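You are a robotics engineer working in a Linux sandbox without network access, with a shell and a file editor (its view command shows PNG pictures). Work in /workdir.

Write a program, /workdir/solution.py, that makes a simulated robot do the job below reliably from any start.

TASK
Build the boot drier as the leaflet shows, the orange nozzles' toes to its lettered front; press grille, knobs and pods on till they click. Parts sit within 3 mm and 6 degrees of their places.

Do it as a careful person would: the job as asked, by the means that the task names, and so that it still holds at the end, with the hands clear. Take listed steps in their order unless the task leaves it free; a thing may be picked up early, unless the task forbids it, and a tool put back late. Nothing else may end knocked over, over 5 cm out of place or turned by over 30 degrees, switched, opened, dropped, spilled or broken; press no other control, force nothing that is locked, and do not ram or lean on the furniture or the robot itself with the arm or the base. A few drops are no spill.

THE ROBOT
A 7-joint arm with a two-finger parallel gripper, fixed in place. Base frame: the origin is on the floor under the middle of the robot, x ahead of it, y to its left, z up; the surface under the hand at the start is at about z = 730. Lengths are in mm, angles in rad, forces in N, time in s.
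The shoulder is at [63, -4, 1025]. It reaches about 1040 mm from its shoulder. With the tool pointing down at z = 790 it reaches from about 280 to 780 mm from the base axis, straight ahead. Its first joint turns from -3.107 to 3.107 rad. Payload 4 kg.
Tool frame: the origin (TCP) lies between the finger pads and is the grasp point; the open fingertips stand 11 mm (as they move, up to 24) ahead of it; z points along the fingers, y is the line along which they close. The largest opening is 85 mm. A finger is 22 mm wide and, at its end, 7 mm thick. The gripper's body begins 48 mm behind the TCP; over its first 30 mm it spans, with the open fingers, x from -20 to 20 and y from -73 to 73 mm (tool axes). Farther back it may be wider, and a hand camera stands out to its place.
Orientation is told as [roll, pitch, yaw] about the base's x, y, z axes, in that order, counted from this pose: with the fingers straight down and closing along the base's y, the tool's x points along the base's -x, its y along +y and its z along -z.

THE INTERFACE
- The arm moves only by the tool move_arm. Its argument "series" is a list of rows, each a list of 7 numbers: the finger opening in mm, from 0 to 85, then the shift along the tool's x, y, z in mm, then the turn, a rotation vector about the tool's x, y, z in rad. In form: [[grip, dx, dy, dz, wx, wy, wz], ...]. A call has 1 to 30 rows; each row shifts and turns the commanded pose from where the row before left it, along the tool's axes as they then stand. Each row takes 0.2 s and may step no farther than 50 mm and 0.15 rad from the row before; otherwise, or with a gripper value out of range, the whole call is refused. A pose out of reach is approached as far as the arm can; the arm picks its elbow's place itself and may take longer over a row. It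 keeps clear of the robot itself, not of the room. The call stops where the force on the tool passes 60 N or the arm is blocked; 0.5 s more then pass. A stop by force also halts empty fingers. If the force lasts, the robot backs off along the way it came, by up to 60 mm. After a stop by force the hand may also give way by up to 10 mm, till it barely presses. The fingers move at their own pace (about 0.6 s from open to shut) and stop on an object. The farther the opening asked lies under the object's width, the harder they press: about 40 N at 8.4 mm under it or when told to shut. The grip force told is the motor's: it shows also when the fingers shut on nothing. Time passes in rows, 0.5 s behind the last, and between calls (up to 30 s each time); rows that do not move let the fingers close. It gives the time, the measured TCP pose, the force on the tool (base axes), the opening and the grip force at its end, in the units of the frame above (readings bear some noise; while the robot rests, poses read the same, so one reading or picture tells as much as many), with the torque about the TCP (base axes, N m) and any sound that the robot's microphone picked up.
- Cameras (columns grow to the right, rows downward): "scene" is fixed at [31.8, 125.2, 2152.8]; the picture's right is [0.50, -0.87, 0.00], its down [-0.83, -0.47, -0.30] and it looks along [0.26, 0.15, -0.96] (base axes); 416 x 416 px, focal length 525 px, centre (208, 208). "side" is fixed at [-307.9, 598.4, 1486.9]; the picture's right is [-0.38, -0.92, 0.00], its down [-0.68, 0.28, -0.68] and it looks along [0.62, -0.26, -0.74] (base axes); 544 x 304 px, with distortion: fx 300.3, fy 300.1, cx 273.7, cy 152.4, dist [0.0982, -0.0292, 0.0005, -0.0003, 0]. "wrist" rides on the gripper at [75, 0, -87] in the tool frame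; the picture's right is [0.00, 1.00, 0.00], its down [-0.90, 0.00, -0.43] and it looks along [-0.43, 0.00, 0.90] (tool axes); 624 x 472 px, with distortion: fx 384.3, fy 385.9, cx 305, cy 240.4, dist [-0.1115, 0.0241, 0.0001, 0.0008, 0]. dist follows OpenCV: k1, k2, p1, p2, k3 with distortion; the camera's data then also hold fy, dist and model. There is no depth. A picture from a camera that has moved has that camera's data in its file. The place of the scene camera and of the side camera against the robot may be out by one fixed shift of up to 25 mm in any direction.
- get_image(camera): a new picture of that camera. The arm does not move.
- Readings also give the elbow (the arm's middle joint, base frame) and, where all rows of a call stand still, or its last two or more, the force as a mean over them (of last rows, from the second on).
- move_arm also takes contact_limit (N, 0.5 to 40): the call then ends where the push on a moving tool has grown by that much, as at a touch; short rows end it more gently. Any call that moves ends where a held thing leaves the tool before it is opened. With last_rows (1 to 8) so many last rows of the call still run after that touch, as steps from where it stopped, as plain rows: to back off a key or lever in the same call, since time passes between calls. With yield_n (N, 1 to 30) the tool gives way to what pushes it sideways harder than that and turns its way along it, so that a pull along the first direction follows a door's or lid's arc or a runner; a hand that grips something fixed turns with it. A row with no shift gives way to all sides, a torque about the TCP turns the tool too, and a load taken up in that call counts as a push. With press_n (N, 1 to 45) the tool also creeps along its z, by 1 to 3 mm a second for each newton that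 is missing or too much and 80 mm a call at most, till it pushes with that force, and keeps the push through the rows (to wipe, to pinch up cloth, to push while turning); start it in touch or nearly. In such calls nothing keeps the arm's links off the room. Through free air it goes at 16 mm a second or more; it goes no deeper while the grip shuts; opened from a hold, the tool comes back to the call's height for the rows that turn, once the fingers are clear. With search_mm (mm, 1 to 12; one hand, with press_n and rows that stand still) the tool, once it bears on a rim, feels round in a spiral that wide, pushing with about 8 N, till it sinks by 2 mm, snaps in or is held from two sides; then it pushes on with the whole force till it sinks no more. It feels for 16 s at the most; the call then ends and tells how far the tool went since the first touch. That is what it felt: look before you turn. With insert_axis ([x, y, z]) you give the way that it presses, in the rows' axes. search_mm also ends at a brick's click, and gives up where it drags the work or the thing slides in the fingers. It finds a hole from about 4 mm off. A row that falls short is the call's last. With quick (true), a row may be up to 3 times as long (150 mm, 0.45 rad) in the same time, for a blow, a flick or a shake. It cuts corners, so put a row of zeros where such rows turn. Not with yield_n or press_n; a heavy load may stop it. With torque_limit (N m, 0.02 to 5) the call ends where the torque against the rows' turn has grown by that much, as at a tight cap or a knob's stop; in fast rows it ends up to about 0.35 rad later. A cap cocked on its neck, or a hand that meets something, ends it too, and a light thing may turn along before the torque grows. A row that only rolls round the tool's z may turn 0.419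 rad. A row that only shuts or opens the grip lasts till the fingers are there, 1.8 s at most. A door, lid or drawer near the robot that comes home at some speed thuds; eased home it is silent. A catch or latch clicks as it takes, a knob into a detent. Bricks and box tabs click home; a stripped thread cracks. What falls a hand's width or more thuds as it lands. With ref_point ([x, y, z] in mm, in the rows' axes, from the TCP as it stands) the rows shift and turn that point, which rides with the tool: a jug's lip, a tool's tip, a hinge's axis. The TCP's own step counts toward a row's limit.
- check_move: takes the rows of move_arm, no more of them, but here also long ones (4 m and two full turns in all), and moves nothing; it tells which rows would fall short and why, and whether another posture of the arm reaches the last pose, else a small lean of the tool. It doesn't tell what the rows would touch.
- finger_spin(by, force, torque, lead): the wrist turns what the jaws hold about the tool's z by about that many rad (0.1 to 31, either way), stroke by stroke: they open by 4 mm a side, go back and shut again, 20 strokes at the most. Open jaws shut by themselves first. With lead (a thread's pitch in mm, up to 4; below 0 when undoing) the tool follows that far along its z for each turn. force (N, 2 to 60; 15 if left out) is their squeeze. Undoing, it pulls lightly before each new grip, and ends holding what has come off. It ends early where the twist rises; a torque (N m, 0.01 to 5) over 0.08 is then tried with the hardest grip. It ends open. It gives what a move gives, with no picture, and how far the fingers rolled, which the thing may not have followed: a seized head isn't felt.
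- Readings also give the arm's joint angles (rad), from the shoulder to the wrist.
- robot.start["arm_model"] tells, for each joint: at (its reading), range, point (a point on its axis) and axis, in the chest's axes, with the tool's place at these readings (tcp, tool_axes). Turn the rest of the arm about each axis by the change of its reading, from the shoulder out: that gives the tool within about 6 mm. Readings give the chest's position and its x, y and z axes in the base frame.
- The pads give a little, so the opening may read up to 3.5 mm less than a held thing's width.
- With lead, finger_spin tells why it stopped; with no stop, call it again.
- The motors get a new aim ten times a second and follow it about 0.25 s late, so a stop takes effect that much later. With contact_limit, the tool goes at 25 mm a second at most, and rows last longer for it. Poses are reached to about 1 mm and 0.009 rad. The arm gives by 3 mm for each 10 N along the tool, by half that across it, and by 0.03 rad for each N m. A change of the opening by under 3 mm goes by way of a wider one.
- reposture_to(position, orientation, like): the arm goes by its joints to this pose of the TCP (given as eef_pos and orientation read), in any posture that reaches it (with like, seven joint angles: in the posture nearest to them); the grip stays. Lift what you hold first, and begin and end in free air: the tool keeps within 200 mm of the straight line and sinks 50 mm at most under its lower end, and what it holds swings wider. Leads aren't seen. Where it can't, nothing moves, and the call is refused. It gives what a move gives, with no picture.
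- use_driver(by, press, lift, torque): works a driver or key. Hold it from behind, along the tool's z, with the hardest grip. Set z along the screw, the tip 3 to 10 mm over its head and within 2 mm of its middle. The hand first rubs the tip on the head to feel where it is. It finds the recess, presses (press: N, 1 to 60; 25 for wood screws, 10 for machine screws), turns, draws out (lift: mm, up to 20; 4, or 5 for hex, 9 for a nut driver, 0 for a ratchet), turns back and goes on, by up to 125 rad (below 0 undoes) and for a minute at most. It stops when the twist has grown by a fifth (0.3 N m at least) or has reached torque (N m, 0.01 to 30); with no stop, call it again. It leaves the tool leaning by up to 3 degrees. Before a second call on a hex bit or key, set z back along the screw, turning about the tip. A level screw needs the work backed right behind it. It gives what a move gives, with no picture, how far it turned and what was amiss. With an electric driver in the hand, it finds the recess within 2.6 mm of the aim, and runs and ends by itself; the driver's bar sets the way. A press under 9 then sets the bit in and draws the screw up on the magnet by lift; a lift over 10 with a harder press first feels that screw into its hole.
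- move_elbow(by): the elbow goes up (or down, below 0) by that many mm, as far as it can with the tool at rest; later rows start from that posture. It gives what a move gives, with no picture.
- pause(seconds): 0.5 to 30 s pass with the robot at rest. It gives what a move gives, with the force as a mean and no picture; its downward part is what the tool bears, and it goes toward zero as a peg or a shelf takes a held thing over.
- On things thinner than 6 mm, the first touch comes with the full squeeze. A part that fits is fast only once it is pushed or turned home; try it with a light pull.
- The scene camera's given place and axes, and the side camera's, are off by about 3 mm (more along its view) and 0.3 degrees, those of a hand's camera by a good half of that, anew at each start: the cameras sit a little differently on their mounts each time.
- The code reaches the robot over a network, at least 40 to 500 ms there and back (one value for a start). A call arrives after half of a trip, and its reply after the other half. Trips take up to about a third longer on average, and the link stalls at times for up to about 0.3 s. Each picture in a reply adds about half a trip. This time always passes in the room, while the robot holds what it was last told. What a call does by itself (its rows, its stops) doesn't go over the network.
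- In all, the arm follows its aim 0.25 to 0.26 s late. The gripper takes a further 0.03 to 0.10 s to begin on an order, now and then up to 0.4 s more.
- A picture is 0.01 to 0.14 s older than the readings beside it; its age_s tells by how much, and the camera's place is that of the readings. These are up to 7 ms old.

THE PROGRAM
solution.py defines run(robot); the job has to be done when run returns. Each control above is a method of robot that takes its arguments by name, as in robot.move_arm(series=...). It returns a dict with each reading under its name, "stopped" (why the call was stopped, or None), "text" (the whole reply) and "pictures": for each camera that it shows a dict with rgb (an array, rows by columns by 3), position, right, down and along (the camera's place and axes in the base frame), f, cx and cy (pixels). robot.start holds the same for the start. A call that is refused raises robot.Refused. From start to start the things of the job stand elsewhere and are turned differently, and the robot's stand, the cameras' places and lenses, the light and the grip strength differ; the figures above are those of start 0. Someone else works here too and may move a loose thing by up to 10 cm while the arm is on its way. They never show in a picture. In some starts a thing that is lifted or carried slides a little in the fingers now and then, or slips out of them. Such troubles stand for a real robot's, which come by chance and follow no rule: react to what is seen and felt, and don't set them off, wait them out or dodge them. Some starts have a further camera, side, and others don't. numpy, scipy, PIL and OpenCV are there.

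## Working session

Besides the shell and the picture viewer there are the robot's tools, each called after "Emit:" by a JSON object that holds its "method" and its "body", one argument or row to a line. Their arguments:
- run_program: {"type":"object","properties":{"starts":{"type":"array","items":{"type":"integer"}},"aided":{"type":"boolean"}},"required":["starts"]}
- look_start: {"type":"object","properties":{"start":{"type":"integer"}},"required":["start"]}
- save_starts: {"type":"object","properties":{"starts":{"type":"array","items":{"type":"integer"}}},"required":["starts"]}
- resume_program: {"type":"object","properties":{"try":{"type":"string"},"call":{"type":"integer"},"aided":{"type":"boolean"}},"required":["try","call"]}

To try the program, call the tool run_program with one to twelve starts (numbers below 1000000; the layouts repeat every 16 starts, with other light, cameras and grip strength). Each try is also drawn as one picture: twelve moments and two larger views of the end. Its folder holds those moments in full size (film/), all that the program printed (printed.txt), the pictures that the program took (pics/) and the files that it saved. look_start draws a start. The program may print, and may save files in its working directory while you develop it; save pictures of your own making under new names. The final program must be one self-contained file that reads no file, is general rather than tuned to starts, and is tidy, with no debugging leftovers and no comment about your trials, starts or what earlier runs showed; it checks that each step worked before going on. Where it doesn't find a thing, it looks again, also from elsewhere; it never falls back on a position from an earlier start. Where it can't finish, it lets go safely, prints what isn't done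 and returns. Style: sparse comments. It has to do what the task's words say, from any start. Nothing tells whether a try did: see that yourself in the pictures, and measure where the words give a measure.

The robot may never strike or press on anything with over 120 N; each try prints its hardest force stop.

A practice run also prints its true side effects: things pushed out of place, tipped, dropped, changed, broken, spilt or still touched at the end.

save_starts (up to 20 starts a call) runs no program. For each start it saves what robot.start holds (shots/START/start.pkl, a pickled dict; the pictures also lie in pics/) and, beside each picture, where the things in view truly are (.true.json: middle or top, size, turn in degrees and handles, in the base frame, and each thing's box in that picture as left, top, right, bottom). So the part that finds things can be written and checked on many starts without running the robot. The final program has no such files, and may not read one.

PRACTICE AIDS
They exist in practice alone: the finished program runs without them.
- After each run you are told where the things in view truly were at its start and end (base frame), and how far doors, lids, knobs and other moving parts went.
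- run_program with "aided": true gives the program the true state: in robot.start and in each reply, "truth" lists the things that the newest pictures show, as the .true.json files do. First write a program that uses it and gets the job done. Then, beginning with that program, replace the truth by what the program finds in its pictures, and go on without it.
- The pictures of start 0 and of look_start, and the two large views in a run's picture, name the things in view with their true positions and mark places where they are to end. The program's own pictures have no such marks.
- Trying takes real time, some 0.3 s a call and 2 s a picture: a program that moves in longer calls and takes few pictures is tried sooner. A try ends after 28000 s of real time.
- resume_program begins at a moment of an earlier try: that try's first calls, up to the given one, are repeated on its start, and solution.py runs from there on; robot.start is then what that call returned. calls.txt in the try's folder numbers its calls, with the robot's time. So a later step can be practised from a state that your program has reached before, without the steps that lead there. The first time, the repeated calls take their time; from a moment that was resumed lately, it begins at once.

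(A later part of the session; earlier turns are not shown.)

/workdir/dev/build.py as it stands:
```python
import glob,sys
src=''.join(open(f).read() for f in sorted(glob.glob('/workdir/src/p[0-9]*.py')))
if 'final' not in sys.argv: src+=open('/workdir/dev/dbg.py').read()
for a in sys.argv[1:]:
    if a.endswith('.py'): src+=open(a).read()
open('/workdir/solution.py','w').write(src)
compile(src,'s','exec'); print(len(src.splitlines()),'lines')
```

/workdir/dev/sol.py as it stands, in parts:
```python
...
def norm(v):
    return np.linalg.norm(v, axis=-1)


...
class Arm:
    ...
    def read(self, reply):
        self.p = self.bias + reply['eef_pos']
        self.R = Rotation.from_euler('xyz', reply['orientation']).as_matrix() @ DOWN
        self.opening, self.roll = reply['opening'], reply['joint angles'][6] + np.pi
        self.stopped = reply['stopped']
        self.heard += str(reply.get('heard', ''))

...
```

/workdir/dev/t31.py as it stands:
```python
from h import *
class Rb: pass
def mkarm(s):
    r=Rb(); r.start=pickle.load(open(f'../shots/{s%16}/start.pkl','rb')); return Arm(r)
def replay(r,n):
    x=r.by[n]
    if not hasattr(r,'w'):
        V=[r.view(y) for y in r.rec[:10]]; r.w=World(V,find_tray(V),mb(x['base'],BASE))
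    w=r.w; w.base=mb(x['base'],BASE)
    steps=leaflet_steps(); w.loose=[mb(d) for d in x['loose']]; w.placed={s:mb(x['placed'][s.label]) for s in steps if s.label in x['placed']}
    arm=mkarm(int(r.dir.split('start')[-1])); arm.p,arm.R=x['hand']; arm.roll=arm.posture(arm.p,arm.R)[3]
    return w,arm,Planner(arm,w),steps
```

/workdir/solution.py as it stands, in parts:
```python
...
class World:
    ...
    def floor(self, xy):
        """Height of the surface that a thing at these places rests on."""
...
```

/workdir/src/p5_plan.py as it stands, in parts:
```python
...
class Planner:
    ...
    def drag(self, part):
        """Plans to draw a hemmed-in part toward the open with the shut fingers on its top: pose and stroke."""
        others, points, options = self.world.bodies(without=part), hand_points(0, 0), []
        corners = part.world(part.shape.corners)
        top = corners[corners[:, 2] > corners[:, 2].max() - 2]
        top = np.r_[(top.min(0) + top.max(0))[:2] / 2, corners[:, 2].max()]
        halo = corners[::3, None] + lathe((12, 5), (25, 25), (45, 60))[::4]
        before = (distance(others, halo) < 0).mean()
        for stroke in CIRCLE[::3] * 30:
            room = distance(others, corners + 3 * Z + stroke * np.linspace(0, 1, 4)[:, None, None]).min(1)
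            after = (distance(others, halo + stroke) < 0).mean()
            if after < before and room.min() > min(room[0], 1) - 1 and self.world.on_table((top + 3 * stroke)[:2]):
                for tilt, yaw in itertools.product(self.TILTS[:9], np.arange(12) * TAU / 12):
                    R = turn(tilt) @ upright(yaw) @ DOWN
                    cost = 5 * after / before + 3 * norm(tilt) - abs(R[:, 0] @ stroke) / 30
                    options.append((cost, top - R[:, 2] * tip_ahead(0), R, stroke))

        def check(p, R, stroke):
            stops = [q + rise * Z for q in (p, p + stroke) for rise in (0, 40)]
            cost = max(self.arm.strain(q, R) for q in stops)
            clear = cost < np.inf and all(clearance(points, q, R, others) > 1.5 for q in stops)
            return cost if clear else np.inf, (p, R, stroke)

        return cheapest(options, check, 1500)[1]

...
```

Emit:
{"method": "run_program", "body": {
  "starts": [3],
  "aided": true
}}

```text
start 3: the program ran to its end; ended at 467 s after 252 calls; force stops 0; side effects: none; picture: runs/013_start3/film.png
truly, at the start (base frame, mm): black riser pipe middle [590.0, 242.0, 789.0], turned -22.0 degrees; drip cup middle [350.0, 235.0, 750.0], turned -90.0 degrees; black riser pipe middle [611.0, 379.0, 789.0], turned -90.0 degrees; drip cup middle [350.0, 375.0, 750.0], turned -90.0 degrees; grey extension pipe middle [405.0, 75.0, 779.0], turned 110.0 degrees; boot nozzle middle [477.0, 382.0, 775.0], turned -90.0 degrees; cone nozzle middle [524.0, 305.0, 783.0], turned -90.0 degrees; black riser pipe middle [655.0, -266.0, 789.0], turned -122.0 degrees; drip cup middle [323.0, -17.0, 750.0], turned 93.0 degrees; black riser pipe middle [308.0, -313.0, 789.0],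 turned -103.0 degrees; drip cup middle [350.0, -385.0, 750.0], turned -90.0 degrees; grey extension pipe middle [722.0, -371.0, 749.0], turned 93.0 degrees; boot nozzle middle [493.0, -460.0, 763.0], turned 145.0 degrees; cone nozzle middle [533.0, -310.0, 783.0], turned -33.0 degrees; air filter middle [337.0, 61.0, 751.0], turned -4.0 degrees; scent pod middle [289.0, 92.0, 746.0], turned -131.0 degrees
truly, at the end (base frame, mm): black riser pipe middle [590.0, 242.0, 789.0], turned -22.0 degrees; drip cup middle [350.0, 235.0, 750.0], turned -90.0 degrees; black riser pipe middle [611.0, 379.0, 789.0], turned -90.0 degrees; drip cup middle [350.0, 375.0, 750.0], turned -90.0 degrees; grey extension pipe middle [405.0, 75.0, 779.0], turned 110.0 degrees; boot nozzle middle [477.0, 382.0, 775.0], turned -90.0 degrees; cone nozzle middle [524.0, 305.0, 783.0], turned -90.0 degrees; black riser pipe middle [655.0, -266.0, 789.0], turned -122.0 degrees; drip cup middle [323.0, -17.0, 750.0], turned 93.0 degrees; black riser pipe middle [308.0, -313.0, 789.0], turned -103.0 degrees; drip cup middle [350.0, -385.0, 750.0], turned -90.0 degrees; grey extension pipe middle [701.0, -360.0, 749.0], turned 123.0 degrees; boot nozzle middle [493.0, -460.0, 763.0], turned 145.0 degrees; cone nozzle middle [533.0, -310.0, 783.0], turned -33.0 degrees; air filter middle [551.0, -19.0, 806.0], turned -4.0 degrees; scent pod middle [289.0, 92.0, 746.0], turned -131.0 degrees
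[47] drag extension along [-30.   1.   0.] moved [-24.1   1.2  -0. ]
[63] drag extension across [ 0. 30. -0.] moved [ 3.1 10.7  0.7]
[79] drag red knob any [30.  0.  0.] moved [ 61.9 -27.6  -0.1]
[95] drag cup any [-15. -26.   0.] moved [-0.4 -0.1 -0.6]
[111] drag filter any [ 0. 30.  0.] moved [-1.5  0.8 -0. ]
[252] The boot drier is built.
calls 252 sim 466 cpu 19
```

```bash
cd /workdir; cut -c1-260 runs/013_start3/log.txt | grep -v "onpost" | head -90
```

```text
31 42s stock 20 of 20 ['extension p[ 685.1 -371.   752.2] lean96.0 yaw88.2 sc0.92']
31 42s bearings eye [ 1.61  1.51 -1.29  1.53 -3.01  0.12] bias [-0.28 -0.79  0.03] base  p[550.   -5.5 797.8] lean0.0 yaw-90.0 sc0.00
35 60s    . {'contact_limit': 4} [688.8, -371.0, 791.7] F [0.1, 0.6, 0.2] op 0.1  stopped in row 7: the force on the tool changed by as much as was asked; the commanded pose now lies on the ro 
36 63s    . {'press_n': 6} [661.3, -369.9, 791.3] F [2.2, -1.2, 4.9] op 0.1   t: 63.2|eef_pos: [661.3, -369.9, 791.3]|orientation: [0.0, 0.009, 3.114]|ft_force: [2.2, -1.2, 4.9]|moment: [-0.04, -0.11, -0.01]|opening: 0.1|finger_force: 31.2|joint angles: [-0.44
37 65s  DRAG [-30.   1.   0.]
47 86s  examine extension p[ 667.1 -370.4  752.2] lean96.0 yaw88.2 sc0.00 -> extension p[ 660.8 -370.8  751.2] lean94.5 yaw87.7 sc0.95
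47 86s PRINT drag extension along [-30.   1.   0.] moved [-24.1   1.2  -0. ]
51 97s    . {'contact_limit': 4} [675.4, -373.3, 791.5] F [-0.4, 0.1, 1.0] op 0.0  stopped in row 7: the force on the tool changed by as much as was asked; the commanded pose now lies on the ro 
52 100s    . {'press_n': 6} [676.3, -345.2, 792.0] F [-1.1, 0.9, 5.7] op 0.0   t: 100.2|eef_pos: [676.3, -345.2, 792.0]|orientation: [-0.002, 0.004, 1.573]|ft_force: [-1.1, 0.9, 5.7]|moment: [-0.07, 0.02, 0.02]|opening: 0.0|finger_force: 30.9|joint angles: [-0
53 102s  DRAG [ 0. 30. -0.]
63 126s  examine extension p[ 660.9 -352.8  751.2] lean94.5 yaw87.7 sc0.00 -> extension p[ 664.  -360.6  752. ] lean94.7 yaw90.5 sc1.00
63 126s PRINT drag extension across [ 0. 30. -0.] moved [ 3.1 10.7  0.7]
69 142s  DRAG [30.  0.  0.]
79 165s  examine red knob p[375.5 152.7 742.8] lean0.0 yaw0.0 sc0.00 -> red knob p[419.4 125.1 742.7] lean0.0 yaw-0.0 sc1.00
79 165s PRINT drag red knob any [30.  0.  0.] moved [ 61.9 -27.6  -0.1]
85 183s  DRAG [-15. -26.   0.]
95 206s  examine cup p[341.  358.7 742.8] lean0.0 yaw0.0 sc0.00 -> cup p[349.6 374.2 742.3] lean0.0 yaw0.0 sc0.98
95 206s PRINT drag cup any [-15. -26.   0.] moved [-0.4 -0.1 -0.6]
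99 217s    . {'contact_limit': 4} [338.4, 61.9, 783.8] F [0.2, -0.2, -0.6] op 0.0  stopped in row 6: the force on the tool changed by as much as was asked; the commanded pose now lies on the ro 
100 220s    . {'press_n': 6} [338.6, 91.8, 783.8] F [-0.5, 0.5, 4.2] op 0.0   t: 219.6|eef_pos: [338.6, 91.8, 783.8]|orientation: [0.002, 0.0, 1.571]|ft_force: [-0.5, 0.5, 4.2]|moment: [-0.07, 0.02, 0.02]|opening: 0.0|finger_force: 33.5|joint angles: [0.798, 0
101 221s  DRAG [ 0. 30.  0.]
111 239s  examine filter p[337.8  78.3 742.8] lean0.0 yaw-0.0 sc0.00 -> filter p[336.3  61.2 742.8] lean0.0 yaw0.0 sc0.97
111 239s PRINT drag filter any [ 0. 30.  0.] moved [-1.5  0.8 -0. ]
117 254s == blue knob
117 254s  plan blue knob p[ 303.8 -465.   730.8] lean0.0 yaw-0.0 sc0.88 tilt0 beta0 op 46 roll5.0 
120 261s  sight d [-0.8 -0.4 -0. ] sc0.71
127 272s  hold [-0.15  0.15 29.04] vs plan [-0.15  0.15  0.16] vs seen [ 0.08 -0.27  0.  ] rot [-0.1 -0.1  0. ] sc0.64
131 280s  track d [0. 0. 0.] rot [0. 0. 0.] sc0.63
131 280s  base 1 views as is d [0. 0. 0.] yaw 0.00 sc0.21
131 280s  base 1 views fit d [0.  0.9 0. ] yaw -2.36 sc0.23
161 324s  base 10 views as is d [0. 0. 0.] yaw 0.00 sc0.13
161 324s  base 10 views fit d [  1.1 -14.1   0. ] yaw 1.15 sc0.46
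161 324s  MOVE BASE [  1.1 -14.1   0. ]
164 332s  track d [-0. -0. -0.] rot [-0.  0. -0.] sc0.93
167 335s  track d [-0. -0.  0.] rot [ 0.  0. -0.] sc0.93
171 340s    . {'contact_limit': 6.0} [494.6, -67.6, 826.8] F [-0.2, 0.7, -0.7] op 27.6 snap stopped in row 4: the force on the tool changed by as much as was asked; the commanded pose now lies on the ro 
171 340s  low [ 0.3  1.1 19.2] [ 0.6 -0.1 16.6] [ 0.6  0.2 14.4] [ 0.3  0.3 -0.1]! lean0.1
171 340s  home True [ 0.3  0.3 -0.1] snap
175 344s  placed vs held [-0.39  0.34  0.1 ] vs seat [-0.07  0.6   0.  ] sc0.71 
175 344s == red knob
175 344s  plan red knob p[419.4 125.1 742.7] lean0.0 yaw-0.0 sc1.00 tilt22 beta22 op 38 roll3.9 
178 351s  sight d [-0.5  0.  -0. ] sc1.00
185 362s  hold [ 4.47 -0.01 30.1 ] vs plan [-0.13 -0.01 -0.88] vs seen [-0.11  0.91  0.05] rot [ 0.1  0.1 -0.3] sc0.80
190 377s  track d [ 0. -0.  0.] rot [-0.  0. -0.] sc0.78
194 382s    . {'contact_limit': 6.0} [497.7, 22.2, 827.3] F [0.2, 0.5, -1.9] op 28.2 snap stopped in row 4: the force on the tool changed by as much as was asked; the commanded pose now lies on the ro 
194 382s  low [-0.3  0.1 19.3] [ 0.6 -0.5 17.2] [-0.8 -0.9 14.4] [ 0.  -0.5 -0.2]! lean0.3
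194 382s  home True [ 0.  -0.5 -0.2] snap
198 386s  placed vs held [ 0.58 -0.16  0.22] vs seat [ 0.59 -0.71 -0.  ] sc0.83 
198 386s == filter
198 386s  plan filter p[336.3  61.2 742.8] lean0.0 yaw0.0 sc0.97 tilt7 beta8 op 54 roll3.0 
201 392s  sight d [ 1.  -0.5 -0. ] sc0.98
208 403s  hold [ 0.97  0.   38.48] vs plan [-0.99  0.    1.51] vs seen [-0.   -0.16  0.  ] rot [-0.1 -0.6  0.1] sc0.61
212 410s  track d [-0.  0.  0.] rot [-0.  0.  0.] sc0.59
216 415s    . {'contact_limit': 6.0} [555.0, -18.7, 836.2] F [0.0, -0.4, 0.8] op 33.7  stopped in row 3: the force on the tool changed by as much as was asked; the commanded pose now lies on the ro 
216 415s  low [-0.4 -0.3 15.6] [ 0.   0.1 14.3] [ 0.4 -0.4 11.1] [ 0.1 -0.1 -0.1]! lean0.4
216 415s  home True [ 0.1 -0.1 -0.1] 
220 419s  placed vs held [0.75 0.34 0.05] vs seat [ 0.88  0.27 -0.  ] sc0.82 
220 419s  SURVEY
250 463s  base 10 views as is d [0. 0. 0.] yaw 0.00 sc0.57
250 463s  base 10 views fit d [-0.1 -0.   0. ] yaw 0.01 sc0.57
250 463s stock 0 of 0 []
252 466s PRINT The boot drier is built.
```

```bash
cd /workdir
python - <<'E'
def sub(f,a,b):
    s=open(f).read(); assert s.count(a)==1,(f,a,s.count(a)); open(f,'w').write(s.replace(a,b))
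sub('src/p5_plan.py',"""                    cost = 5 * after / before + 3 * norm(tilt) - abs(R[:, 0] @ stroke) / 30
""","""                    cost = 5 * after / before + 3 * norm(tilt) - abs(R[:, 0] @ stroke) / 30
                    cost += abs(part.R[:, 2] @ stroke) / 8  # it rolls more readily than it slides
""")
E
python dev/build.py; cat dev/sim.py
```

```text
1896 lines
from t31 import *
WS=pickle.load(open('/workdir/dev/worlds.pkl','rb'))
def mkworld(L):
    d=WS[L]; w=World.__new__(World); w.base=Body(BASE,*d['base']); w.placed={}; w.ghosts=[]
    for k in ('tray','table','leaflet'): setattr(w,k,Body(Shape([],d[k][0]),d[k][1],d[k][2]))
    w.loose=[]
    for n,p,R,sc in d['parts']: b=Body(KINDS[n],p,R); b.score=sc; w.loose.append(b)
    return w
LEAN={CONE:100,EXTENSION:96,RISER:93}
@functools.lru_cache(None)
def dense(k):
    P=np.vstack(k.pieces); E=[np.vstack([p[i:i+48]*(1-t)+p[i+48:i+96]*t for i in range(0,len(p)-48,48) for t in (.2,.4,.6,.8)])[::2] for p in k.pieces]; return np.vstack([P]+E)
def pts(b): return b.world(dense(b.shape))
def settle(w,kind,mid,R,others,z0=None):
    b=Body(kind,[0,0,0],R); b.p=np.r_[mid[:2],0]-b.middle*[1,1,0]
    b.p[2]=(w.floor(b.middle) if z0 is None else z0)-pts(b)[:,2].min()
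    d=distance(others,pts(b)+0.6*Z).min()
    return b if d>0 and w.on_table(b.middle[:2]) and min(b.distance(o.world([s[0] for s in o.shape.solids])).min() for o in others)>0 else None
def restR(kind,yaw,mode,rng):
    if mode=='up': return upright(yaw)
    if mode=='flip': return upright(yaw)@turn(X*np.pi)
    if kind is BOOT: return upright(yaw)@turn(X*rng.choice([-1,1])*np.pi/2)
    return upright(yaw)@turn(Y*np.radians(LEAN.get(kind,90)))
def scenario(seed):
    rng=np.random.default_rng(seed); L=seed%16; w=mkworld(L); steps=leaflet_steps(); k=rng.integers(20)
    for s in steps[:k+1]:
        part=min((p for p in w.loose if p.shape is s.kind),key=lambda p:(not w.stands(p),norm(p.p-w.base.p))); w.loose.remove(part)
        if s is not steps[k]: w.placed[s]=s.body(w)
    slot=steps[k]; kind=slot.kind; others=w.bodies()
    mode=rng.choice(['lie','flip'],p=[0.15,0.85] if kind in(CUP,GRILLE) else [0.7,0.3] if kind in (BLUE_KNOB,RED_KNOB) else [0.9,0.1] if kind is POD else [1,0])
    while True:
        t=rng.uniform(0.2,1); mid=part.p*(1-t)+slot.body(w).p*t+np.r_[rng.normal(0,45,2),0]; yaw=rng.uniform(0,TAU)
        b=settle(w,kind,mid,restR(kind,yaw,mode,rng),others)
        if b is not None: break
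    if mode=='lie' and kind is not BOOT and kind is not CONE:
        way=upright(yaw)@Y; z0=w.floor(b.middle)
        for d in np.arange(0,rng.uniform(0,120),1.0):
            if w.floor(mid+way*d)!=z0: break
            c=settle(w,kind,mid+way*d,b.R,others)
            if c is None:
                if rng.random()<0.4 and w.base.distance(pts(b)).min()<2 and z0<760:
                    y0=rotvec(w.base.R)[2]; y=y0+np.round((yaw-y0)/(np.pi/2))*np.pi/2; m=b.middle
                    for e in np.arange(0,40):
                        c=settle(w,kind,m+upright(y)@Y*e,restR(kind,y,mode,rng),others)
                        if c is None: break
                        b=c
                break
            b=c
    w.loose.append(b); arm=mkarm(L); return w,arm,Planner(arm,w),slot,b,steps
def laid(w,goal):
    if 1.3<goal.lean<1.8 and goal.shape in LEAN:
        a=goal.R[:,2]; R=upright(np.arctan2(a[1],a[0]))@turn(Y*np.radians(LEAN[goal.shape])); b=Body(goal.shape,goal.p,R); b.p[2]+=w.floor(b.middle)-pts(b)[:,2].min(); return b
    if 0<goal.lean<0.7: return Body(goal.shape,[*goal.p[:2],w.floor(goal.p)])
    return goal
def solve_part(w,pl,slot,p,steps=None):
    out=[]; job=Job.__new__(Job); job.world,job.planner,job.failed,job.steps,job.jams=w,pl,[],steps,0
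    for n in range(10):
        cost,g=pl.grasp(p,slot); q=p
        if g is None:
            job.jams+=1; d=job.jams%3 and pl.drag(p)
            if d: p.p=p.p+0.6*d[2]; out.append('drag'); continue
            try: g,q=job.make_room(p)
            except Trouble: return False,out+['NONE'],p
            out.append('move '+q.shape.name); w.loose.remove(q); w.loose.append(laid(w,g.goal)); continue
        out.append('%s c%.0f t%.0f'%('seat' if g.direct else 'l%.0f'%np.degrees(g.goal.lean),cost,np.degrees(angle(g.pose()[1][:,2],-Z))))
        if g.direct: return True,out,p
        w.loose.remove(p); p=laid(w,g.goal); w.loose.append(p)
    return False,out+['LOOP'],p
def topview(w,part,size=300,half=170):
    im=np.full((size,size,3),255,np.uint8); k=size/2/half
    f=lambda P:np.round(size/2+(w.base.local(P)-w.base.local(part.middle))[:,:2]*[k,-k]).astype(np.int32)
    for b,c in ((w.table,(150,200,230)),(w.tray,(150,200,150)),(w.leaflet,(240,240,240)),(w.base,(130,130,130))):
        for m,h,r in b.shape.solids[:1 if b is w.table else 99]:
            P=np.vstack([m+h*s+ring(r,0) for s in grid([-1,1],[-1,1],[-1,1])]); hull=cv2.convexHull(f(b.world(P))); cv2.fillConvexPoly(im,hull,c); cv2.polylines(im,[hull],True,(0,0,0))
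    for b in w.parts():
        for pc in b.shape.pieces:
            hull=cv2.convexHull(f(b.world(pc))); cv2.fillConvexPoly(im,hull,(0,0,255) if b is part else tuple([int(255-b.shape.height*2)]*2+[0])); cv2.polylines(im,[hull],True,(0,0,0))
    return im
if __name__=='__main__':
    a,b=map(int,sys.argv[1:3]); bad=[]; T=0; N=collections.Counter()
    for seed in range(a,b):
        w,arm,pl,slot,p,steps=scenario(seed); t0=time.time(); ok,out,q=solve_part(w,pl,slot,p,steps); T=max(T,time.time()-t0); N[len(out) if ok else 'bad']+=1
        if not ok or len(out)>3:
            bad+=[seed]*(not ok); print(seed,slot.label,w.base.local(p.middle).round(),'lean %.0f'%np.degrees(p.lean),out,flush=True)
    print(dict(N),'max %.0fs'%T,bad)
```

```bash
cd /workdir/dev; python - <<'E'
s=open('sim.py').read()
s=s.replace("            if d: p.p=p.p+0.6*d[2]; out.append('drag'); continue","""            if d:
                ax=p.R[:,2]; rolls=p.shape.round and abs(ax[2])<0.5; wood=w.floor(p.middle)!=w.tray.p[2]
                along=(d[2]@ax)*ax*[1,1,0] if rolls else d[2]
                p.p=p.p+0.37*(d[2]-along)+0.8*along*wood; out.append('drag'); continue""")
open('sim.py','w').write(s)
E
nohup nice python sim.py 0 300 > sim_out.txt 2>&1 &
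cd /workdir; tail -c 300 solution.py
```

```text
     _run(Spy(robot))
    except Exception:
        log(traceback.format_exc()); say(traceback.format_exc()[-700:])
    say('calls', ST['n'], 'sim %.0f' % ST['t'], 'cpu %.0f' % (time.process_time() - t0))
    open('log.txt', 'w').write('\n'.join(LOG) + '\n'); pickle.dump(REC, open('rec.pkl', 'wb'))
```

Emit:
{"method": "run_program", "body": {
  "starts": [32,33,34,35,36,37]
}}

```text
start 32: the program ran to its end; ended at 1006 s after 557 calls; force stops 0; side effects: none; picture: runs/014_start32/film.png
truly, at the start (base frame, mm): black riser pipe middle [256.0, 576.0, 789.0], turned 63.0 degrees; drip cup middle [117.0, 449.0, 750.0], turned -45.0 degrees; black riser pipe middle [202.0, 408.0, 789.0], turned -126.0 degrees; drip cup middle [18.0, 548.0, 750.0], turned -45.0 degrees; grey extension pipe middle [249.0, 686.0, 779.0], turned -45.0 degrees; boot nozzle middle [103.0, 642.0, 775.0], turned -45.0 degrees; cone nozzle middle [190.0, 622.0, 783.0], turned -45.0 degrees; black riser pipe middle [663.0, 304.0, 789.0], turned -65.0 degrees; drip cup middle [403.0, 110.0, 750.0], turned -11.0 degrees; black riser pipe middle [762.0, 298.0, 777.0], turned -171.0 degrees; drip cup middle [532.0, 62.0, 750.0], turned -115.0 degrees; grey extension pipe middle [370.0, 291.0, 779.0], turned -100.0 degrees; boot nozzle middle [650.0, 96.0, 775.0], turned -45.0 degrees; cone nozzle middle [629.0, 183.0, 783.0], turned -45.0 degrees; air filter middle [175.0, 513.0, 751.0], turned -45.0 degrees; scent pod middle [260.0, 348.0, 758.0], turned -124.0 degrees
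truly, at the end (base frame, mm): black riser pipe middle [512.0, 405.0, 844.0], turned -124.0 degrees; drip cup middle [512.0, 406.0, 831.0], turned 113.0 degrees; black riser pipe middle [412.0, 505.0, 844.0], turned 107.0 degrees; drip cup middle [492.0, 294.0, 831.0], turned 83.0 degrees; grey extension pipe middle [511.0, 406.0, 909.0], turned 158.0 degrees; boot nozzle middle [403.0, 495.0, 960.0], turned -45.0 degrees; cone nozzle middle [492.0, 294.0, 913.0], turned 68.0 degrees; black riser pipe middle [300.0, 485.0, 844.0], turned 138.0 degrees; drip cup middle [412.0, 505.0, 831.0], turned 11.0 degrees; black riser pipe middle [492.0, 294.0, 844.0], turned -58.0 degrees; drip cup middle [301.0, 485.0, 831.0], turned 117.0 degrees; grey extension pipe middle [412.0, 504.0, 909.0], turned 102.0 degrees; boot nozzle middle [502.0, 397.0, 960.0], turned -45.0 degrees; cone nozzle middle [301.0, 485.0, 913.0], turned 172.0 degrees; air filter middle [427.0, 421.0, 806.0], turned -60.0 degrees; scent pod middle [364.0, 562.0, 813.0], turned 176.0 degrees
[557] The boot drier is built.
calls 557 sim 1006 cpu 42

start 33: the program ran to its end; ended at 986 s after 626 calls; force stops 0; side effects: none; picture: runs/014_start33/film.png
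truly, at the start (base frame, mm): black riser pipe middle [199.0, 661.0, 789.0], turned 50.0 degrees; drip cup middle [97.0, 455.0, 750.0], turned -63.0 degrees; black riser pipe middle [129.0, 806.0, 789.0], turned -45.0 degrees; drip cup middle [-53.0, 619.0, 750.0], turned -45.0 degrees; grey extension pipe middle [178.0, 757.0, 779.0], turned -45.0 degrees; boot nozzle middle [32.0, 713.0, 775.0], turned -45.0 degrees; cone nozzle middle [120.0, 692.0, 783.0], turned -45.0 degrees; black riser pipe middle [334.0, 308.0, 789.0], turned 133.0 degrees; drip cup middle [402.0, 134.0, 750.0], turned 64.0 degrees; black riser pipe middle [751.0, 315.0, 777.0], turned -180.0 degrees; drip cup middle [569.0, 26.0, 738.0], turned 178.0 degrees; grey extension pipe middle [607.0, 327.0, 779.0], turned 0.0 degrees; boot nozzle middle [582.0, 148.0, 775.0], turned 47.0 degrees; cone nozzle middle [494.0, 296.0, 783.0], turned -35.0 degrees; air filter middle [10.0, 471.0, 747.0], turned -23.0 degrees; scent pod middle [194.0, 445.0, 758.0], turned -40.0 degrees
truly, at the end (base frame, mm): black riser pipe middle [440.0, 476.0, 844.0], turned -123.0 degrees; drip cup middle [342.0, 575.0, 831.0], turned 102.0 degrees; black riser pipe middle [230.0, 555.0, 844.0], turned -143.0 degrees; drip cup middle [230.0, 556.0, 831.0], turned 127.0 degrees; grey extension pipe middle [440.0, 476.0, 909.0], turned 52.0 degrees; boot nozzle middle [333.0, 565.0, 960.0], turned -45.0 degrees; cone nozzle middle [421.0, 364.0, 913.0], turned 66.0 degrees; black riser pipe middle [342.0, 575.0, 844.0], turned 58.0 degrees; drip cup middle [440.0, 476.0, 831.0], turned -64.0 degrees; black riser pipe middle [421.0, 364.0, 844.0], turned -67.0 degrees; drip cup middle [420.0, 364.0, 831.0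], turned -24.0 degrees; grey extension pipe middle [342.0, 574.0, 909.0], turned -120.0 degrees; boot nozzle middle [431.0, 467.0, 960.0], turned -46.0 degrees; cone nozzle middle [231.0, 556.0, 913.0], turned -148.0 degrees; air filter middle [357.0, 492.0, 806.0], turned 165.0 degrees; scent pod middle [293.0, 633.0, 813.0], turned -130.0 degrees
[49] blue knob: the fingers missed the blue knob
[626] The boot drier is built.
calls 626 sim 986 cpu 49

start 34: the program ran to its end; ended at 1004 s after 580 calls; force stops 0; side effects: none; picture: runs/014_start34/film.png
truly, at the start (base frame, mm): black riser pipe middle [290.0, 573.0, 789.0], turned -40.0 degrees; drip cup middle [176.0, 342.0, 750.0], turned 161.0 degrees; black riser pipe middle [235.0, 700.0, 789.0], turned -45.0 degrees; drip cup middle [53.0, 513.0, 750.0], turned -45.0 degrees; grey extension pipe middle [276.0, 390.0, 779.0], turned 138.0 degrees; boot nozzle middle [138.0, 607.0, 775.0], turned -45.0 degrees; cone nozzle middle [226.0, 586.0, 783.0], turned -45.0 degrees; black riser pipe middle [530.0, 86.0, 789.0], turned 115.0 degrees; drip cup middle [648.0, -95.0, 738.0], turned 127.0 degrees; black riser pipe middle [504.0, 6.0, 789.0], turned -170.0 degrees; drip cup middle [561.0, 164.0, 750.0], turned -140.0 degrees; grey extension pipe middle [452.0, 100.0, 779.0], turned 98.0 degrees; boot nozzle middle [714.0, 160.0, 775.0], turned -49.0 degrees; cone nozzle middle [634.0, 203.0, 783.0], turned -173.0 degrees; air filter middle [266.0, 305.0, 751.0], turned 106.0 degrees; scent pod middle [146.0, 407.0, 758.0], turned 136.0 degrees
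truly, at the end (base frame, mm): black riser pipe middle [448.0, 469.0, 844.0], turned 133.0 degrees; drip cup middle [546.0, 371.0, 831.0], turned -11.0 degrees; black riser pipe middle [527.0, 259.0, 844.0], turned 23.0 degrees; drip cup middle [337.0, 449.0, 831.0], turned 128.0 degrees; grey extension pipe middle [449.0, 469.0, 909.0], turned -108.0 degrees; boot nozzle middle [537.0, 361.0, 960.0], turned -44.0 degrees; cone nozzle middle [526.0, 259.0, 913.0], turned 68.0 degrees; black riser pipe middle [546.0, 370.0, 844.0], turned -28.0 degrees; drip cup middle [527.0, 259.0, 831.0], turned -59.0 degrees; black riser pipe middle [336.0, 449.0, 844.0], turned -73.0 degrees; drip cup middle [448.0, 470.0, 831.0], turned -177.0 degrees; grey extension pipe middle [546.0, 370.0, 909.0], turned -45.0 degrees; boot nozzle middle [440.0, 461.0, 960.0], turned -45.0 degrees; cone nozzle middle [336.0, 449.0, 913.0], turned 52.0 degrees; air filter middle [464.0, 386.0, 806.0], turned -171.0 degrees; scent pod middle [605.0, 322.0, 813.0], turned -57.0 degrees
[580] The boot drier is built.
calls 580 sim 1004 cpu 42

start 35: the program ran to its end; ended at 1112 s after 637 calls; force stops 0; side effects: none; picture: runs/014_start35/film.png
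truly, at the start (base frame, mm): black riser pipe middle [590.0, 242.0, 789.0], turned -22.0 degrees; drip cup middle [350.0, 235.0, 750.0], turned -90.0 degrees; black riser pipe middle [611.0, 379.0, 789.0], turned -90.0 degrees; drip cup middle [350.0, 375.0, 750.0], turned -90.0 degrees; grey extension pipe middle [405.0, 75.0, 779.0], turned 110.0 degrees; boot nozzle middle [477.0, 382.0, 775.0], turned -90.0 degrees; cone nozzle middle [524.0, 305.0, 783.0], turned -90.0 degrees; black riser pipe middle [655.0, -266.0, 789.0], turned -122.0 degrees; drip cup middle [323.0, -17.0, 750.0], turned 93.0 degrees; black riser pipe middle [308.0, -313.0, 789.0], turned -103.0 degrees; drip cup middle [350.0, -385.0, 750.0], turned -90.0 degrees; grey extension pipe middle [722.0, -371.0, 749.0], turned 93.0 degrees; boot nozzle middle [493.0, -460.0, 763.0], turned 145.0 degrees; cone nozzle middle [533.0, -310.0, 783.0], turned -33.0 degrees; air filter middle [337.0, 61.0, 751.0], turned -4.0 degrees; scent pod middle [289.0, 92.0, 746.0], turned -131.0 degrees
truly, at the end (base frame, mm): black riser pipe middle [598.0, 65.0, 844.0], turned 120.0 degrees; drip cup middle [599.0, -74.0, 831.0], turned 53.0 degrees; black riser pipe middle [505.0, 130.0, 844.0], turned 68.0 degrees; drip cup middle [505.0, 129.0, 831.0], turned 82.0 degrees; grey extension pipe middle [598.0, 64.0, 909.0], turned -77.0 degrees; boot nozzle middle [586.0, 63.0, 960.0], turned -90.0 degrees; cone nozzle middle [506.0, -139.0, 913.0], turned 22.0 degrees; black riser pipe middle [598.0, -74.0, 844.0], turned -83.0 degrees; drip cup middle [597.0, 64.0, 831.0], turned -20.0 degrees; black riser pipe middle [506.0, -140.0, 844.0], turned 129.0 degrees; drip cup middle [506.0, -139.0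, 831.0], turned 97.0 degrees; grey extension pipe middle [599.0, -74.0, 909.0], turned -52.0 degrees; boot nozzle middle [587.0, -74.0, 960.0], turned -90.0 degrees; cone nozzle middle [505.0, 129.0, 913.0], turned -175.0 degrees; air filter middle [550.0, -5.0, 806.0], turned -4.0 degrees; scent pod middle [605.0, 140.0, 813.0], turned 87.0 degrees
[637] The boot drier is built.
calls 637 sim 1112 cpu 54

start 36: the program ran to its end; ended at 856 s after 551 calls; force stops 0; side effects: none; picture: runs/014_start36/film.png
truly, at the start (base frame, mm): black riser pipe middle [334.0, 672.0, 789.0], turned -45.0 degrees; drip cup middle [230.0, 450.0, 750.0], turned -144.0 degrees; black riser pipe middle [235.0, 771.0, 789.0], turned -45.0 degrees; drip cup middle [53.0, 583.0, 750.0], turned -45.0 degrees; grey extension pipe middle [284.0, 721.0, 779.0], turned -45.0 degrees; boot nozzle middle [138.0, 678.0, 775.0], turned -45.0 degrees; cone nozzle middle [226.0, 657.0, 783.0], turned -45.0 degrees; black riser pipe middle [531.0, 148.0, 789.0], turned 138.0 degrees; drip cup middle [444.0, 263.0, 750.0], turned 41.0 degrees; black riser pipe middle [558.0, 224.0, 789.0], turned 161.0 degrees; drip cup middle [559.0, 73.0, 750.0], turned 77.0 degrees; grey extension pipe middle [670.0, 202.0, 779.0], turned -64.0 degrees; boot nozzle middle [685.0, 131.0, 775.0], turned -45.0 degrees; cone nozzle middle [622.0, 260.0, 783.0], turned 162.0 degrees; air filter middle [337.0, 379.0, 751.0], turned 22.0 degrees; scent pod middle [168.0, 419.0, 758.0], turned -162.0 degrees
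truly, at the end (base frame, mm): black riser pipe middle [547.0, 441.0, 844.0], turned 31.0 degrees; drip cup middle [546.0, 441.0, 831.0], turned 13.0 degrees; black riser pipe middle [527.0, 328.0, 844.0], turned -8.0 degrees; drip cup middle [528.0, 329.0, 831.0], turned 82.0 degrees; grey extension pipe middle [448.0, 539.0, 909.0], turned -150.0 degrees; boot nozzle middle [439.0, 531.0, 960.0], turned -45.0 degrees; cone nozzle middle [527.0, 328.0, 913.0], turned 67.0 degrees; black riser pipe middle [336.0, 520.0, 844.0], turned -12.0 degrees; drip cup middle [448.0, 540.0, 831.0], turned 64.0 degrees; black riser pipe middle [447.0, 539.0, 844.0], turned 79.0 degrees; drip cup middle [337.0, 519.0, 831.0], turned -67.0 degrees; grey extension pipe middle [547.0, 441.0, 909.0], turned 123.0 degrees; boot nozzle middle [539.0, 433.0, 960.0], turned -45.0 degrees; cone nozzle middle [336.0, 520.0, 913.0], turned 35.0 degrees; air filter middle [464.0, 456.0, 806.0], turned 75.0 degrees; scent pod middle [400.0, 597.0, 813.0], turned -162.0 degrees
[551] The boot drier is built.
calls 551 sim 856 cpu 41

start 37: the program ran to its end; ended at 1376 s after 781 calls; force stops 0; side effects: none; picture: runs/014_start37/film.png
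truly, at the start (base frame, mm): black riser pipe middle [542.0, 184.0, 789.0], turned 167.0 degrees; drip cup middle [254.0, 164.0, 750.0], turned 143.0 degrees; black riser pipe middle [561.0, 329.0, 789.0], turned -90.0 degrees; drip cup middle [269.0, 23.0, 750.0], turned -62.0 degrees; grey extension pipe middle [561.0, 259.0, 779.0], turned -90.0 degrees; boot nozzle middle [427.0, 331.0, 775.0], turned -90.0 degrees; cone nozzle middle [474.0, 255.0, 783.0], turned -90.0 degrees; black riser pipe middle [575.0, -415.0, 789.0], turned -76.0 degrees; drip cup middle [373.0, -531.0, 738.0], turned 150.0 degrees; black riser pipe middle [549.0, -522.0, 777.0], turned -68.0 degrees; drip cup middle [335.0, -224.0, 750.0], turned -104.0 degrees; grey extension pipe middle [344.0, -365.0, 779.0], turned -126.0 degrees; boot nozzle middle [467.0, -448.0, 775.0], turned 163.0 degrees; cone nozzle middle [474.0, -365.0, 783.0], turned -90.0 degrees; air filter middle [360.0, 76.0, 751.0], turned 89.0 degrees; scent pod middle [450.0, 193.0, 758.0], turned 103.0 degrees
truly, at the end (base frame, mm): black riser pipe middle [549.0, 15.0, 844.0], turned 24.0 degrees; drip cup middle [455.0, 80.0, 831.0], turned 38.0 degrees; black riser pipe middle [455.0, 80.0, 844.0], turned 50.0 degrees; drip cup middle [549.0, -124.0, 831.0], turned 45.0 degrees; grey extension pipe middle [549.0, 15.0, 909.0], turned 22.0 degrees; boot nozzle middle [538.0, 15.0, 960.0], turned -90.0 degrees; cone nozzle middle [455.0, 79.0, 913.0], turned 53.0 degrees; black riser pipe middle [548.0, -125.0, 844.0], turned 171.0 degrees; drip cup middle [454.0, -189.0, 831.0], turned -37.0 degrees; black riser pipe middle [455.0, -190.0, 844.0], turned 90.0 degrees; drip cup middle [549.0, 15.0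, 831.0], turned 68.0 degrees; grey extension pipe middle [549.0, -124.0, 909.0], turned 137.0 degrees; boot nozzle middle [537.0, -124.0, 960.0], turned -90.0 degrees; cone nozzle middle [455.0, -189.0, 913.0], turned 98.0 degrees; air filter middle [501.0, -55.0, 806.0], turned 82.0 degrees; scent pod middle [555.0, 90.0, 813.0], turned -38.0 degrees
[117] blue knob: the blue knob sits badly in the fingers
[781] The boot drier is built.
calls 781 sim 1376 cpu 59
```

```bash
cd /workdir
rm -rf src_014; cp -r src src_014; cat dev/sim_out.txt; awk '$1>=31 && $1<=250' runs/014_start37/log.txt | grep -v onpost | cut -c1-200 | head -70
```

```text
0 right cone [-103.   -4.   16.] lean 100 ['drag', 'move cone', 'move cup', 'drag', 'l100 c32 t31', 'l11 c15 t48', 'seat c0 t0']
13 right cone [168.  26.  16.] lean 100 ['drag', 'drag', 'move cup', 'l100 c33 t35', 'l11 c14 t55', 'seat c0 t0']
14 left pod [-187.   76.  -44.] lean 90 ['move riser', 'l90 c33 t30', 'l16 c13 t22', 'seat c0 t0']
16 rear left cup [-23.  74.   8.] lean 180 ['l180 c37 t0', 'l90 c31 t45', 'l34 c14 t15', 'seat c0 t0']
19 rear right cup [-140. -124.  -47.] lean 180 ['l180 c43 t23', 'l90 c29 t38', 'l34 c14 t37', 'seat c0 t0']
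33 right cone [-148.   -8.   16.] lean 100 ['move cone', 'drag', 'l100 c24 t5', 'l11 c15 t48', 'seat c0 t0']
37 left pod [-198.  -18.  -44.] lean 90 ['drag', 'l90 c28 t0', 'l16 c15 t22', 'seat c1 t0']
39 right boot [356. -93. -35.] lean 90 ['l90 c25 t0', 'l0 c20 t37', 'l0 c10 t0', 'seat c1 t7']
63 front right riser [206.  22. -36.] lean 93 ['drag', 'l93 c30 t15', 'l10 c14 t55', 'seat c0 t0']
69 red knob [ -17. -122.  -41.] lean 90 ['drag', 'drag', 'l90 c26 t0', 'l26 c18 t21', 'seat c0 t0']
90 front right cup [278. -66. -47.] lean 180 ['l180 c36 t0', 'l90 c29 t45', 'l34 c13 t22', 'seat c0 t0']
110 rear right cup [114.  16.   8.] lean 180 ['l180 c40 t8', 'l90 c28 t45', 'l34 c13 t22', 'seat c0 t0']
113 grille [231.  17. -44.] lean 180 ['l180 c37 t15', 'l90 c28 t52', 'l30 c14 t30', 'seat c0 t0']
124 right cone [-175.   -1.   16.] lean 100 ['move cone', 'drag', 'move cup', 'drag', 'l11 c18 t57', 'seat c0 t0']
133 rear left cup [ -13. -116.  -47.] lean 180 ['l180 c38 t0', 'l180 c37 t0', 'l180 c37 t0', 'l180 c37 t0', 'l180 c37 t0', 'l180 c37 t0', 'l180 c37 t0', 'l180 c37 t0', 'l180 c37 t0', 'l180 c37 t0', 'LOOP']
142 blue knob [89. 16. 14.] lean 90 ['drag', 'l90 c25 t0', 'l26 c14 t15', 'seat c0 t0']
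146 right cone [-97. -18.  16.] lean 100 ['move cone', 'move cup', 'move riser', 'l100 c33 t30', 'l11 c15 t48', 'seat c0 t0']
153 front right cup [356.   4. -47.] lean 180 ['l180 c37 t8', 'l90 c28 t38', 'l34 c13 t30', 'seat c0 t0']
155 filter [ -93. -107.  -37.] lean 90 ['drag', 'drag', 'l29 c26 t30', 'seat c0 t0']
165 rear right cup [  66. -171.  -47.] lean 180 ['l180 c37 t8', 'l180 c37 t0', 'l180 c37 t0', 'l180 c37 t0', 'l180 c37 t0', 'l180 c37 t0', 'l180 c37 t0', 'l180 c37 t0', 'l180 c37 t0', 'l180 c37 t0', 'LOOP']
180 right pod [ 340. -121.  -44.] lean 90 ['drag', 'drag', 'l90 c25 t15', 'l16 c14 t22', 'seat c0 t0']
181 front right cup [223.  21. -47.] lean 180 ['l180 c37 t0', 'l180 c37 t0', 'l180 c37 t0', 'l180 c37 t0', 'l180 c37 t0', 'l180 c37 t0', 'l180 c37 t0', 'l180 c37 t0', 'l180 c37 t0', 'l180 c37 t0', 'LOOP']
183 right boot [222.  51. -35.] lean 90 ['l90 c25 t7', 'l0 c20 t37', 'l0 c10 t0', 'seat c1 t7']
190 rear left riser [  -3. -116.  -36.] lean 93 ['drag', 'l93 c32 t23', 'l10 c14 t40', 'seat c0 t0']
205 rear left cup [-23.  63.   8.] lean 180 ['l180 c40 t8', 'l90 c29 t45', 'l34 c14 t22', 'seat c0 t0']
210 grille [  -2. -118.  -44.] lean 180 ['l180 c35 t0', 'l90 c27 t45', 'l30 c13 t22', 'seat c0 t0']
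213 left pod [-194.   19.  -44.] lean 90 ['drag', 'drag', 'move riser', 'l90 c31 t15', 'l16 c18 t22', 'seat c1 t0']
214 blue knob [ 196. -202.  -41.] lean 90 ['drag', 'l90 c34 t27', 'l26 c16 t22', 'seat c0 t0']
224 left cone [ 75. -48.  16.] lean 100 ['drag', 'drag', 'l100 c34 t31', 'l11 c15 t40', 'seat c0 t0']
226 right cone [-75. -11.  16.] lean 100 ['move extension', 'move cup', 'l100 c30 t30', 'l11 c16 t40', 'seat c0 t0']
229 rear left cup [  59. -154.  -47.] lean 180 ['l180 c37 t8', 'l180 c37 t0', 'l180 c37 t0', 'l180 c37 t0', 'l180 c37 t0', 'l180 c37 t0', 'l180 c37 t0', 'l180 c37 t0', 'l180 c37 t0', 'l180 c37 t0', 'LOOP']
253 rear right cup [92. -6.  8.] lean 180 ['l180 c37 t0', 'l90 c28 t45', 'l34 c12 t22', 'seat c0 t0']
263 left cone [206.  -5. -39.] lean 100 ['drag', 'l100 c28 t24', 'l11 c14 t40', 'seat c0 t0']
284 right pod [261. 154. -56.] lean 90 ['drag', 'drag', 'l90 c28 t15', 'l16 c14 t22', 'seat c0 t0']
288 right pod [186.   7. -44.] lean 90 ['move riser', 'move cone', 'NONE']
291 red knob [ -87. -107.  -41.] lean 90 ['drag', 'l90 c26 t0', 'l26 c13 t30', 'seat c0 t0']
295 left pod [-163.  100.  -44.] lean 90 ['move riser', 'move extension', 'move pod', 'NONE']
298 front right riser [206.  52. -36.] lean 93 ['drag', 'l93 c30 t15', 'l10 c14 t33', 'seat c0 t0']
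{7: 1, 2: 139, 3: 123, 6: 4, 4: 21, 5: 6, 'bad': 6} max 25s [133, 165, 181, 229, 288, 295]
31 49s  COMB
95 149s stock 20 of 20 ['grille p[ 246.9 -197.2  740.9] lean22.8 yaw-42.2 sc0.97']
95 149s bearings eye [ 0.07  0.15 -0.65  0.97  0.42 -0.91] bias [ 0.78 -0.75 -0.27] base  p[501.2 -55.2 797. ] lean0.0 yaw-90.0 sc0.00
95 149s == blue knob
105 176s  examine blue knob p[ 236.2 -119.5  730. ] lean0.0 yaw-0.0 sc0.77 -> blue knob p[ 235.8 -119.5  729.9] lean0.0 yaw0.0 sc0.94
105 176s  plan blue knob p[ 235.8 -119.5  729.9] lean0.0 yaw0.0 sc0.94 tilt15 beta15 op 46 roll3.3 
109 189s  sight d [ 0.7 -0.1 -0. ] sc0.91
116 200s  hold [ 2.65  0.01 27.61] vs plan [-0.45  0.01 -0.87] vs seen [-0.67 -0.64  0.18] rot [ 0.2 -0.1  0. ] sc0.64
117 203s PRINT blue knob: the blue knob sits badly in the fingers
121 208s  track d [ 0. -0.  0.] rot [ 0. -0. -0.] sc0.57
121 208s  PUT DOWN blue knob p[366.4 237.  748. ] lean25.8 yaw150.0 sc0.00
124 215s  track d [ 0. -0. -0.] rot [-0.  0. -0.] sc0.77
126 219s    . {'contact_limit': 4} [358.3, 241.1, 774.1] F [-0.4, -1.1, -0.4] op 27.1  stopped in row 4: the force on the tool changed by as much as was asked; the commanded pose now lies on the ro 
126 219s  low [-1.  -0.6  8.3] [-0.4 -1.  -0.8]! lean0.3
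128 222s  SURVEY
158 270s  base 10 views as is d [0. 0. 0.] yaw 0.00 sc0.55
158 270s  base 10 views fit d [-0.  -0.1  0. ] yaw 0.01 sc0.54
158 270s  COMB
221 365s stock 20 of 20 ['grille p[ 246.8 -197.4  740.7] lean22.6 yaw-42.3 sc0.97']
221 365s == blue knob
221 365s  plan blue knob p[368.4 235.4 742. ] lean0.0 yaw149.9 sc1.00 tilt0 beta0 op 46 roll2.5 
225 376s  sight d [-0.7 -0.4 -0. ] sc0.94
232 387s  hold [ 0.53  0.09 29.55] vs plan [0.53 0.09 0.66] vs seen [ 0.4  -0.06 -0.  ] rot [0.1 0.3 0. ] sc0.69
236 395s  track d [ 0.  0. -0.] rot [-0.  0. -0.] sc0.68
240 401s    . {'contact_limit': 6.0} [441.8, -103.1, 826.7] F [0.8, -0.8, -2.1] op 27.2 snap stopped in row 4: the force on the tool changed by as much as was asked; the commanded pose now lies on the
240 401s  low [-0.1 -1.1 19. ] [-0.6 -0.5 17. ] [ 0.1 -0.9 14.3] [-0.2 -0.4 -0.1]! lean0.3
240 401s  home True [-0.2 -0.4 -0.1] snap
244 405s  placed vs held [0.1  0.33 0.13] vs seat [-0.05 -0.11 -0.  ] sc0.70 
244 405s == red knob
244 405s  plan red knob p[235.4 355.4 730. ] lean0.0 yaw0.0 sc0.97 tilt0 beta0 op 46 roll5.2 
247 413s  sight d [-0.3  0.3 -0. ] sc0.98
```

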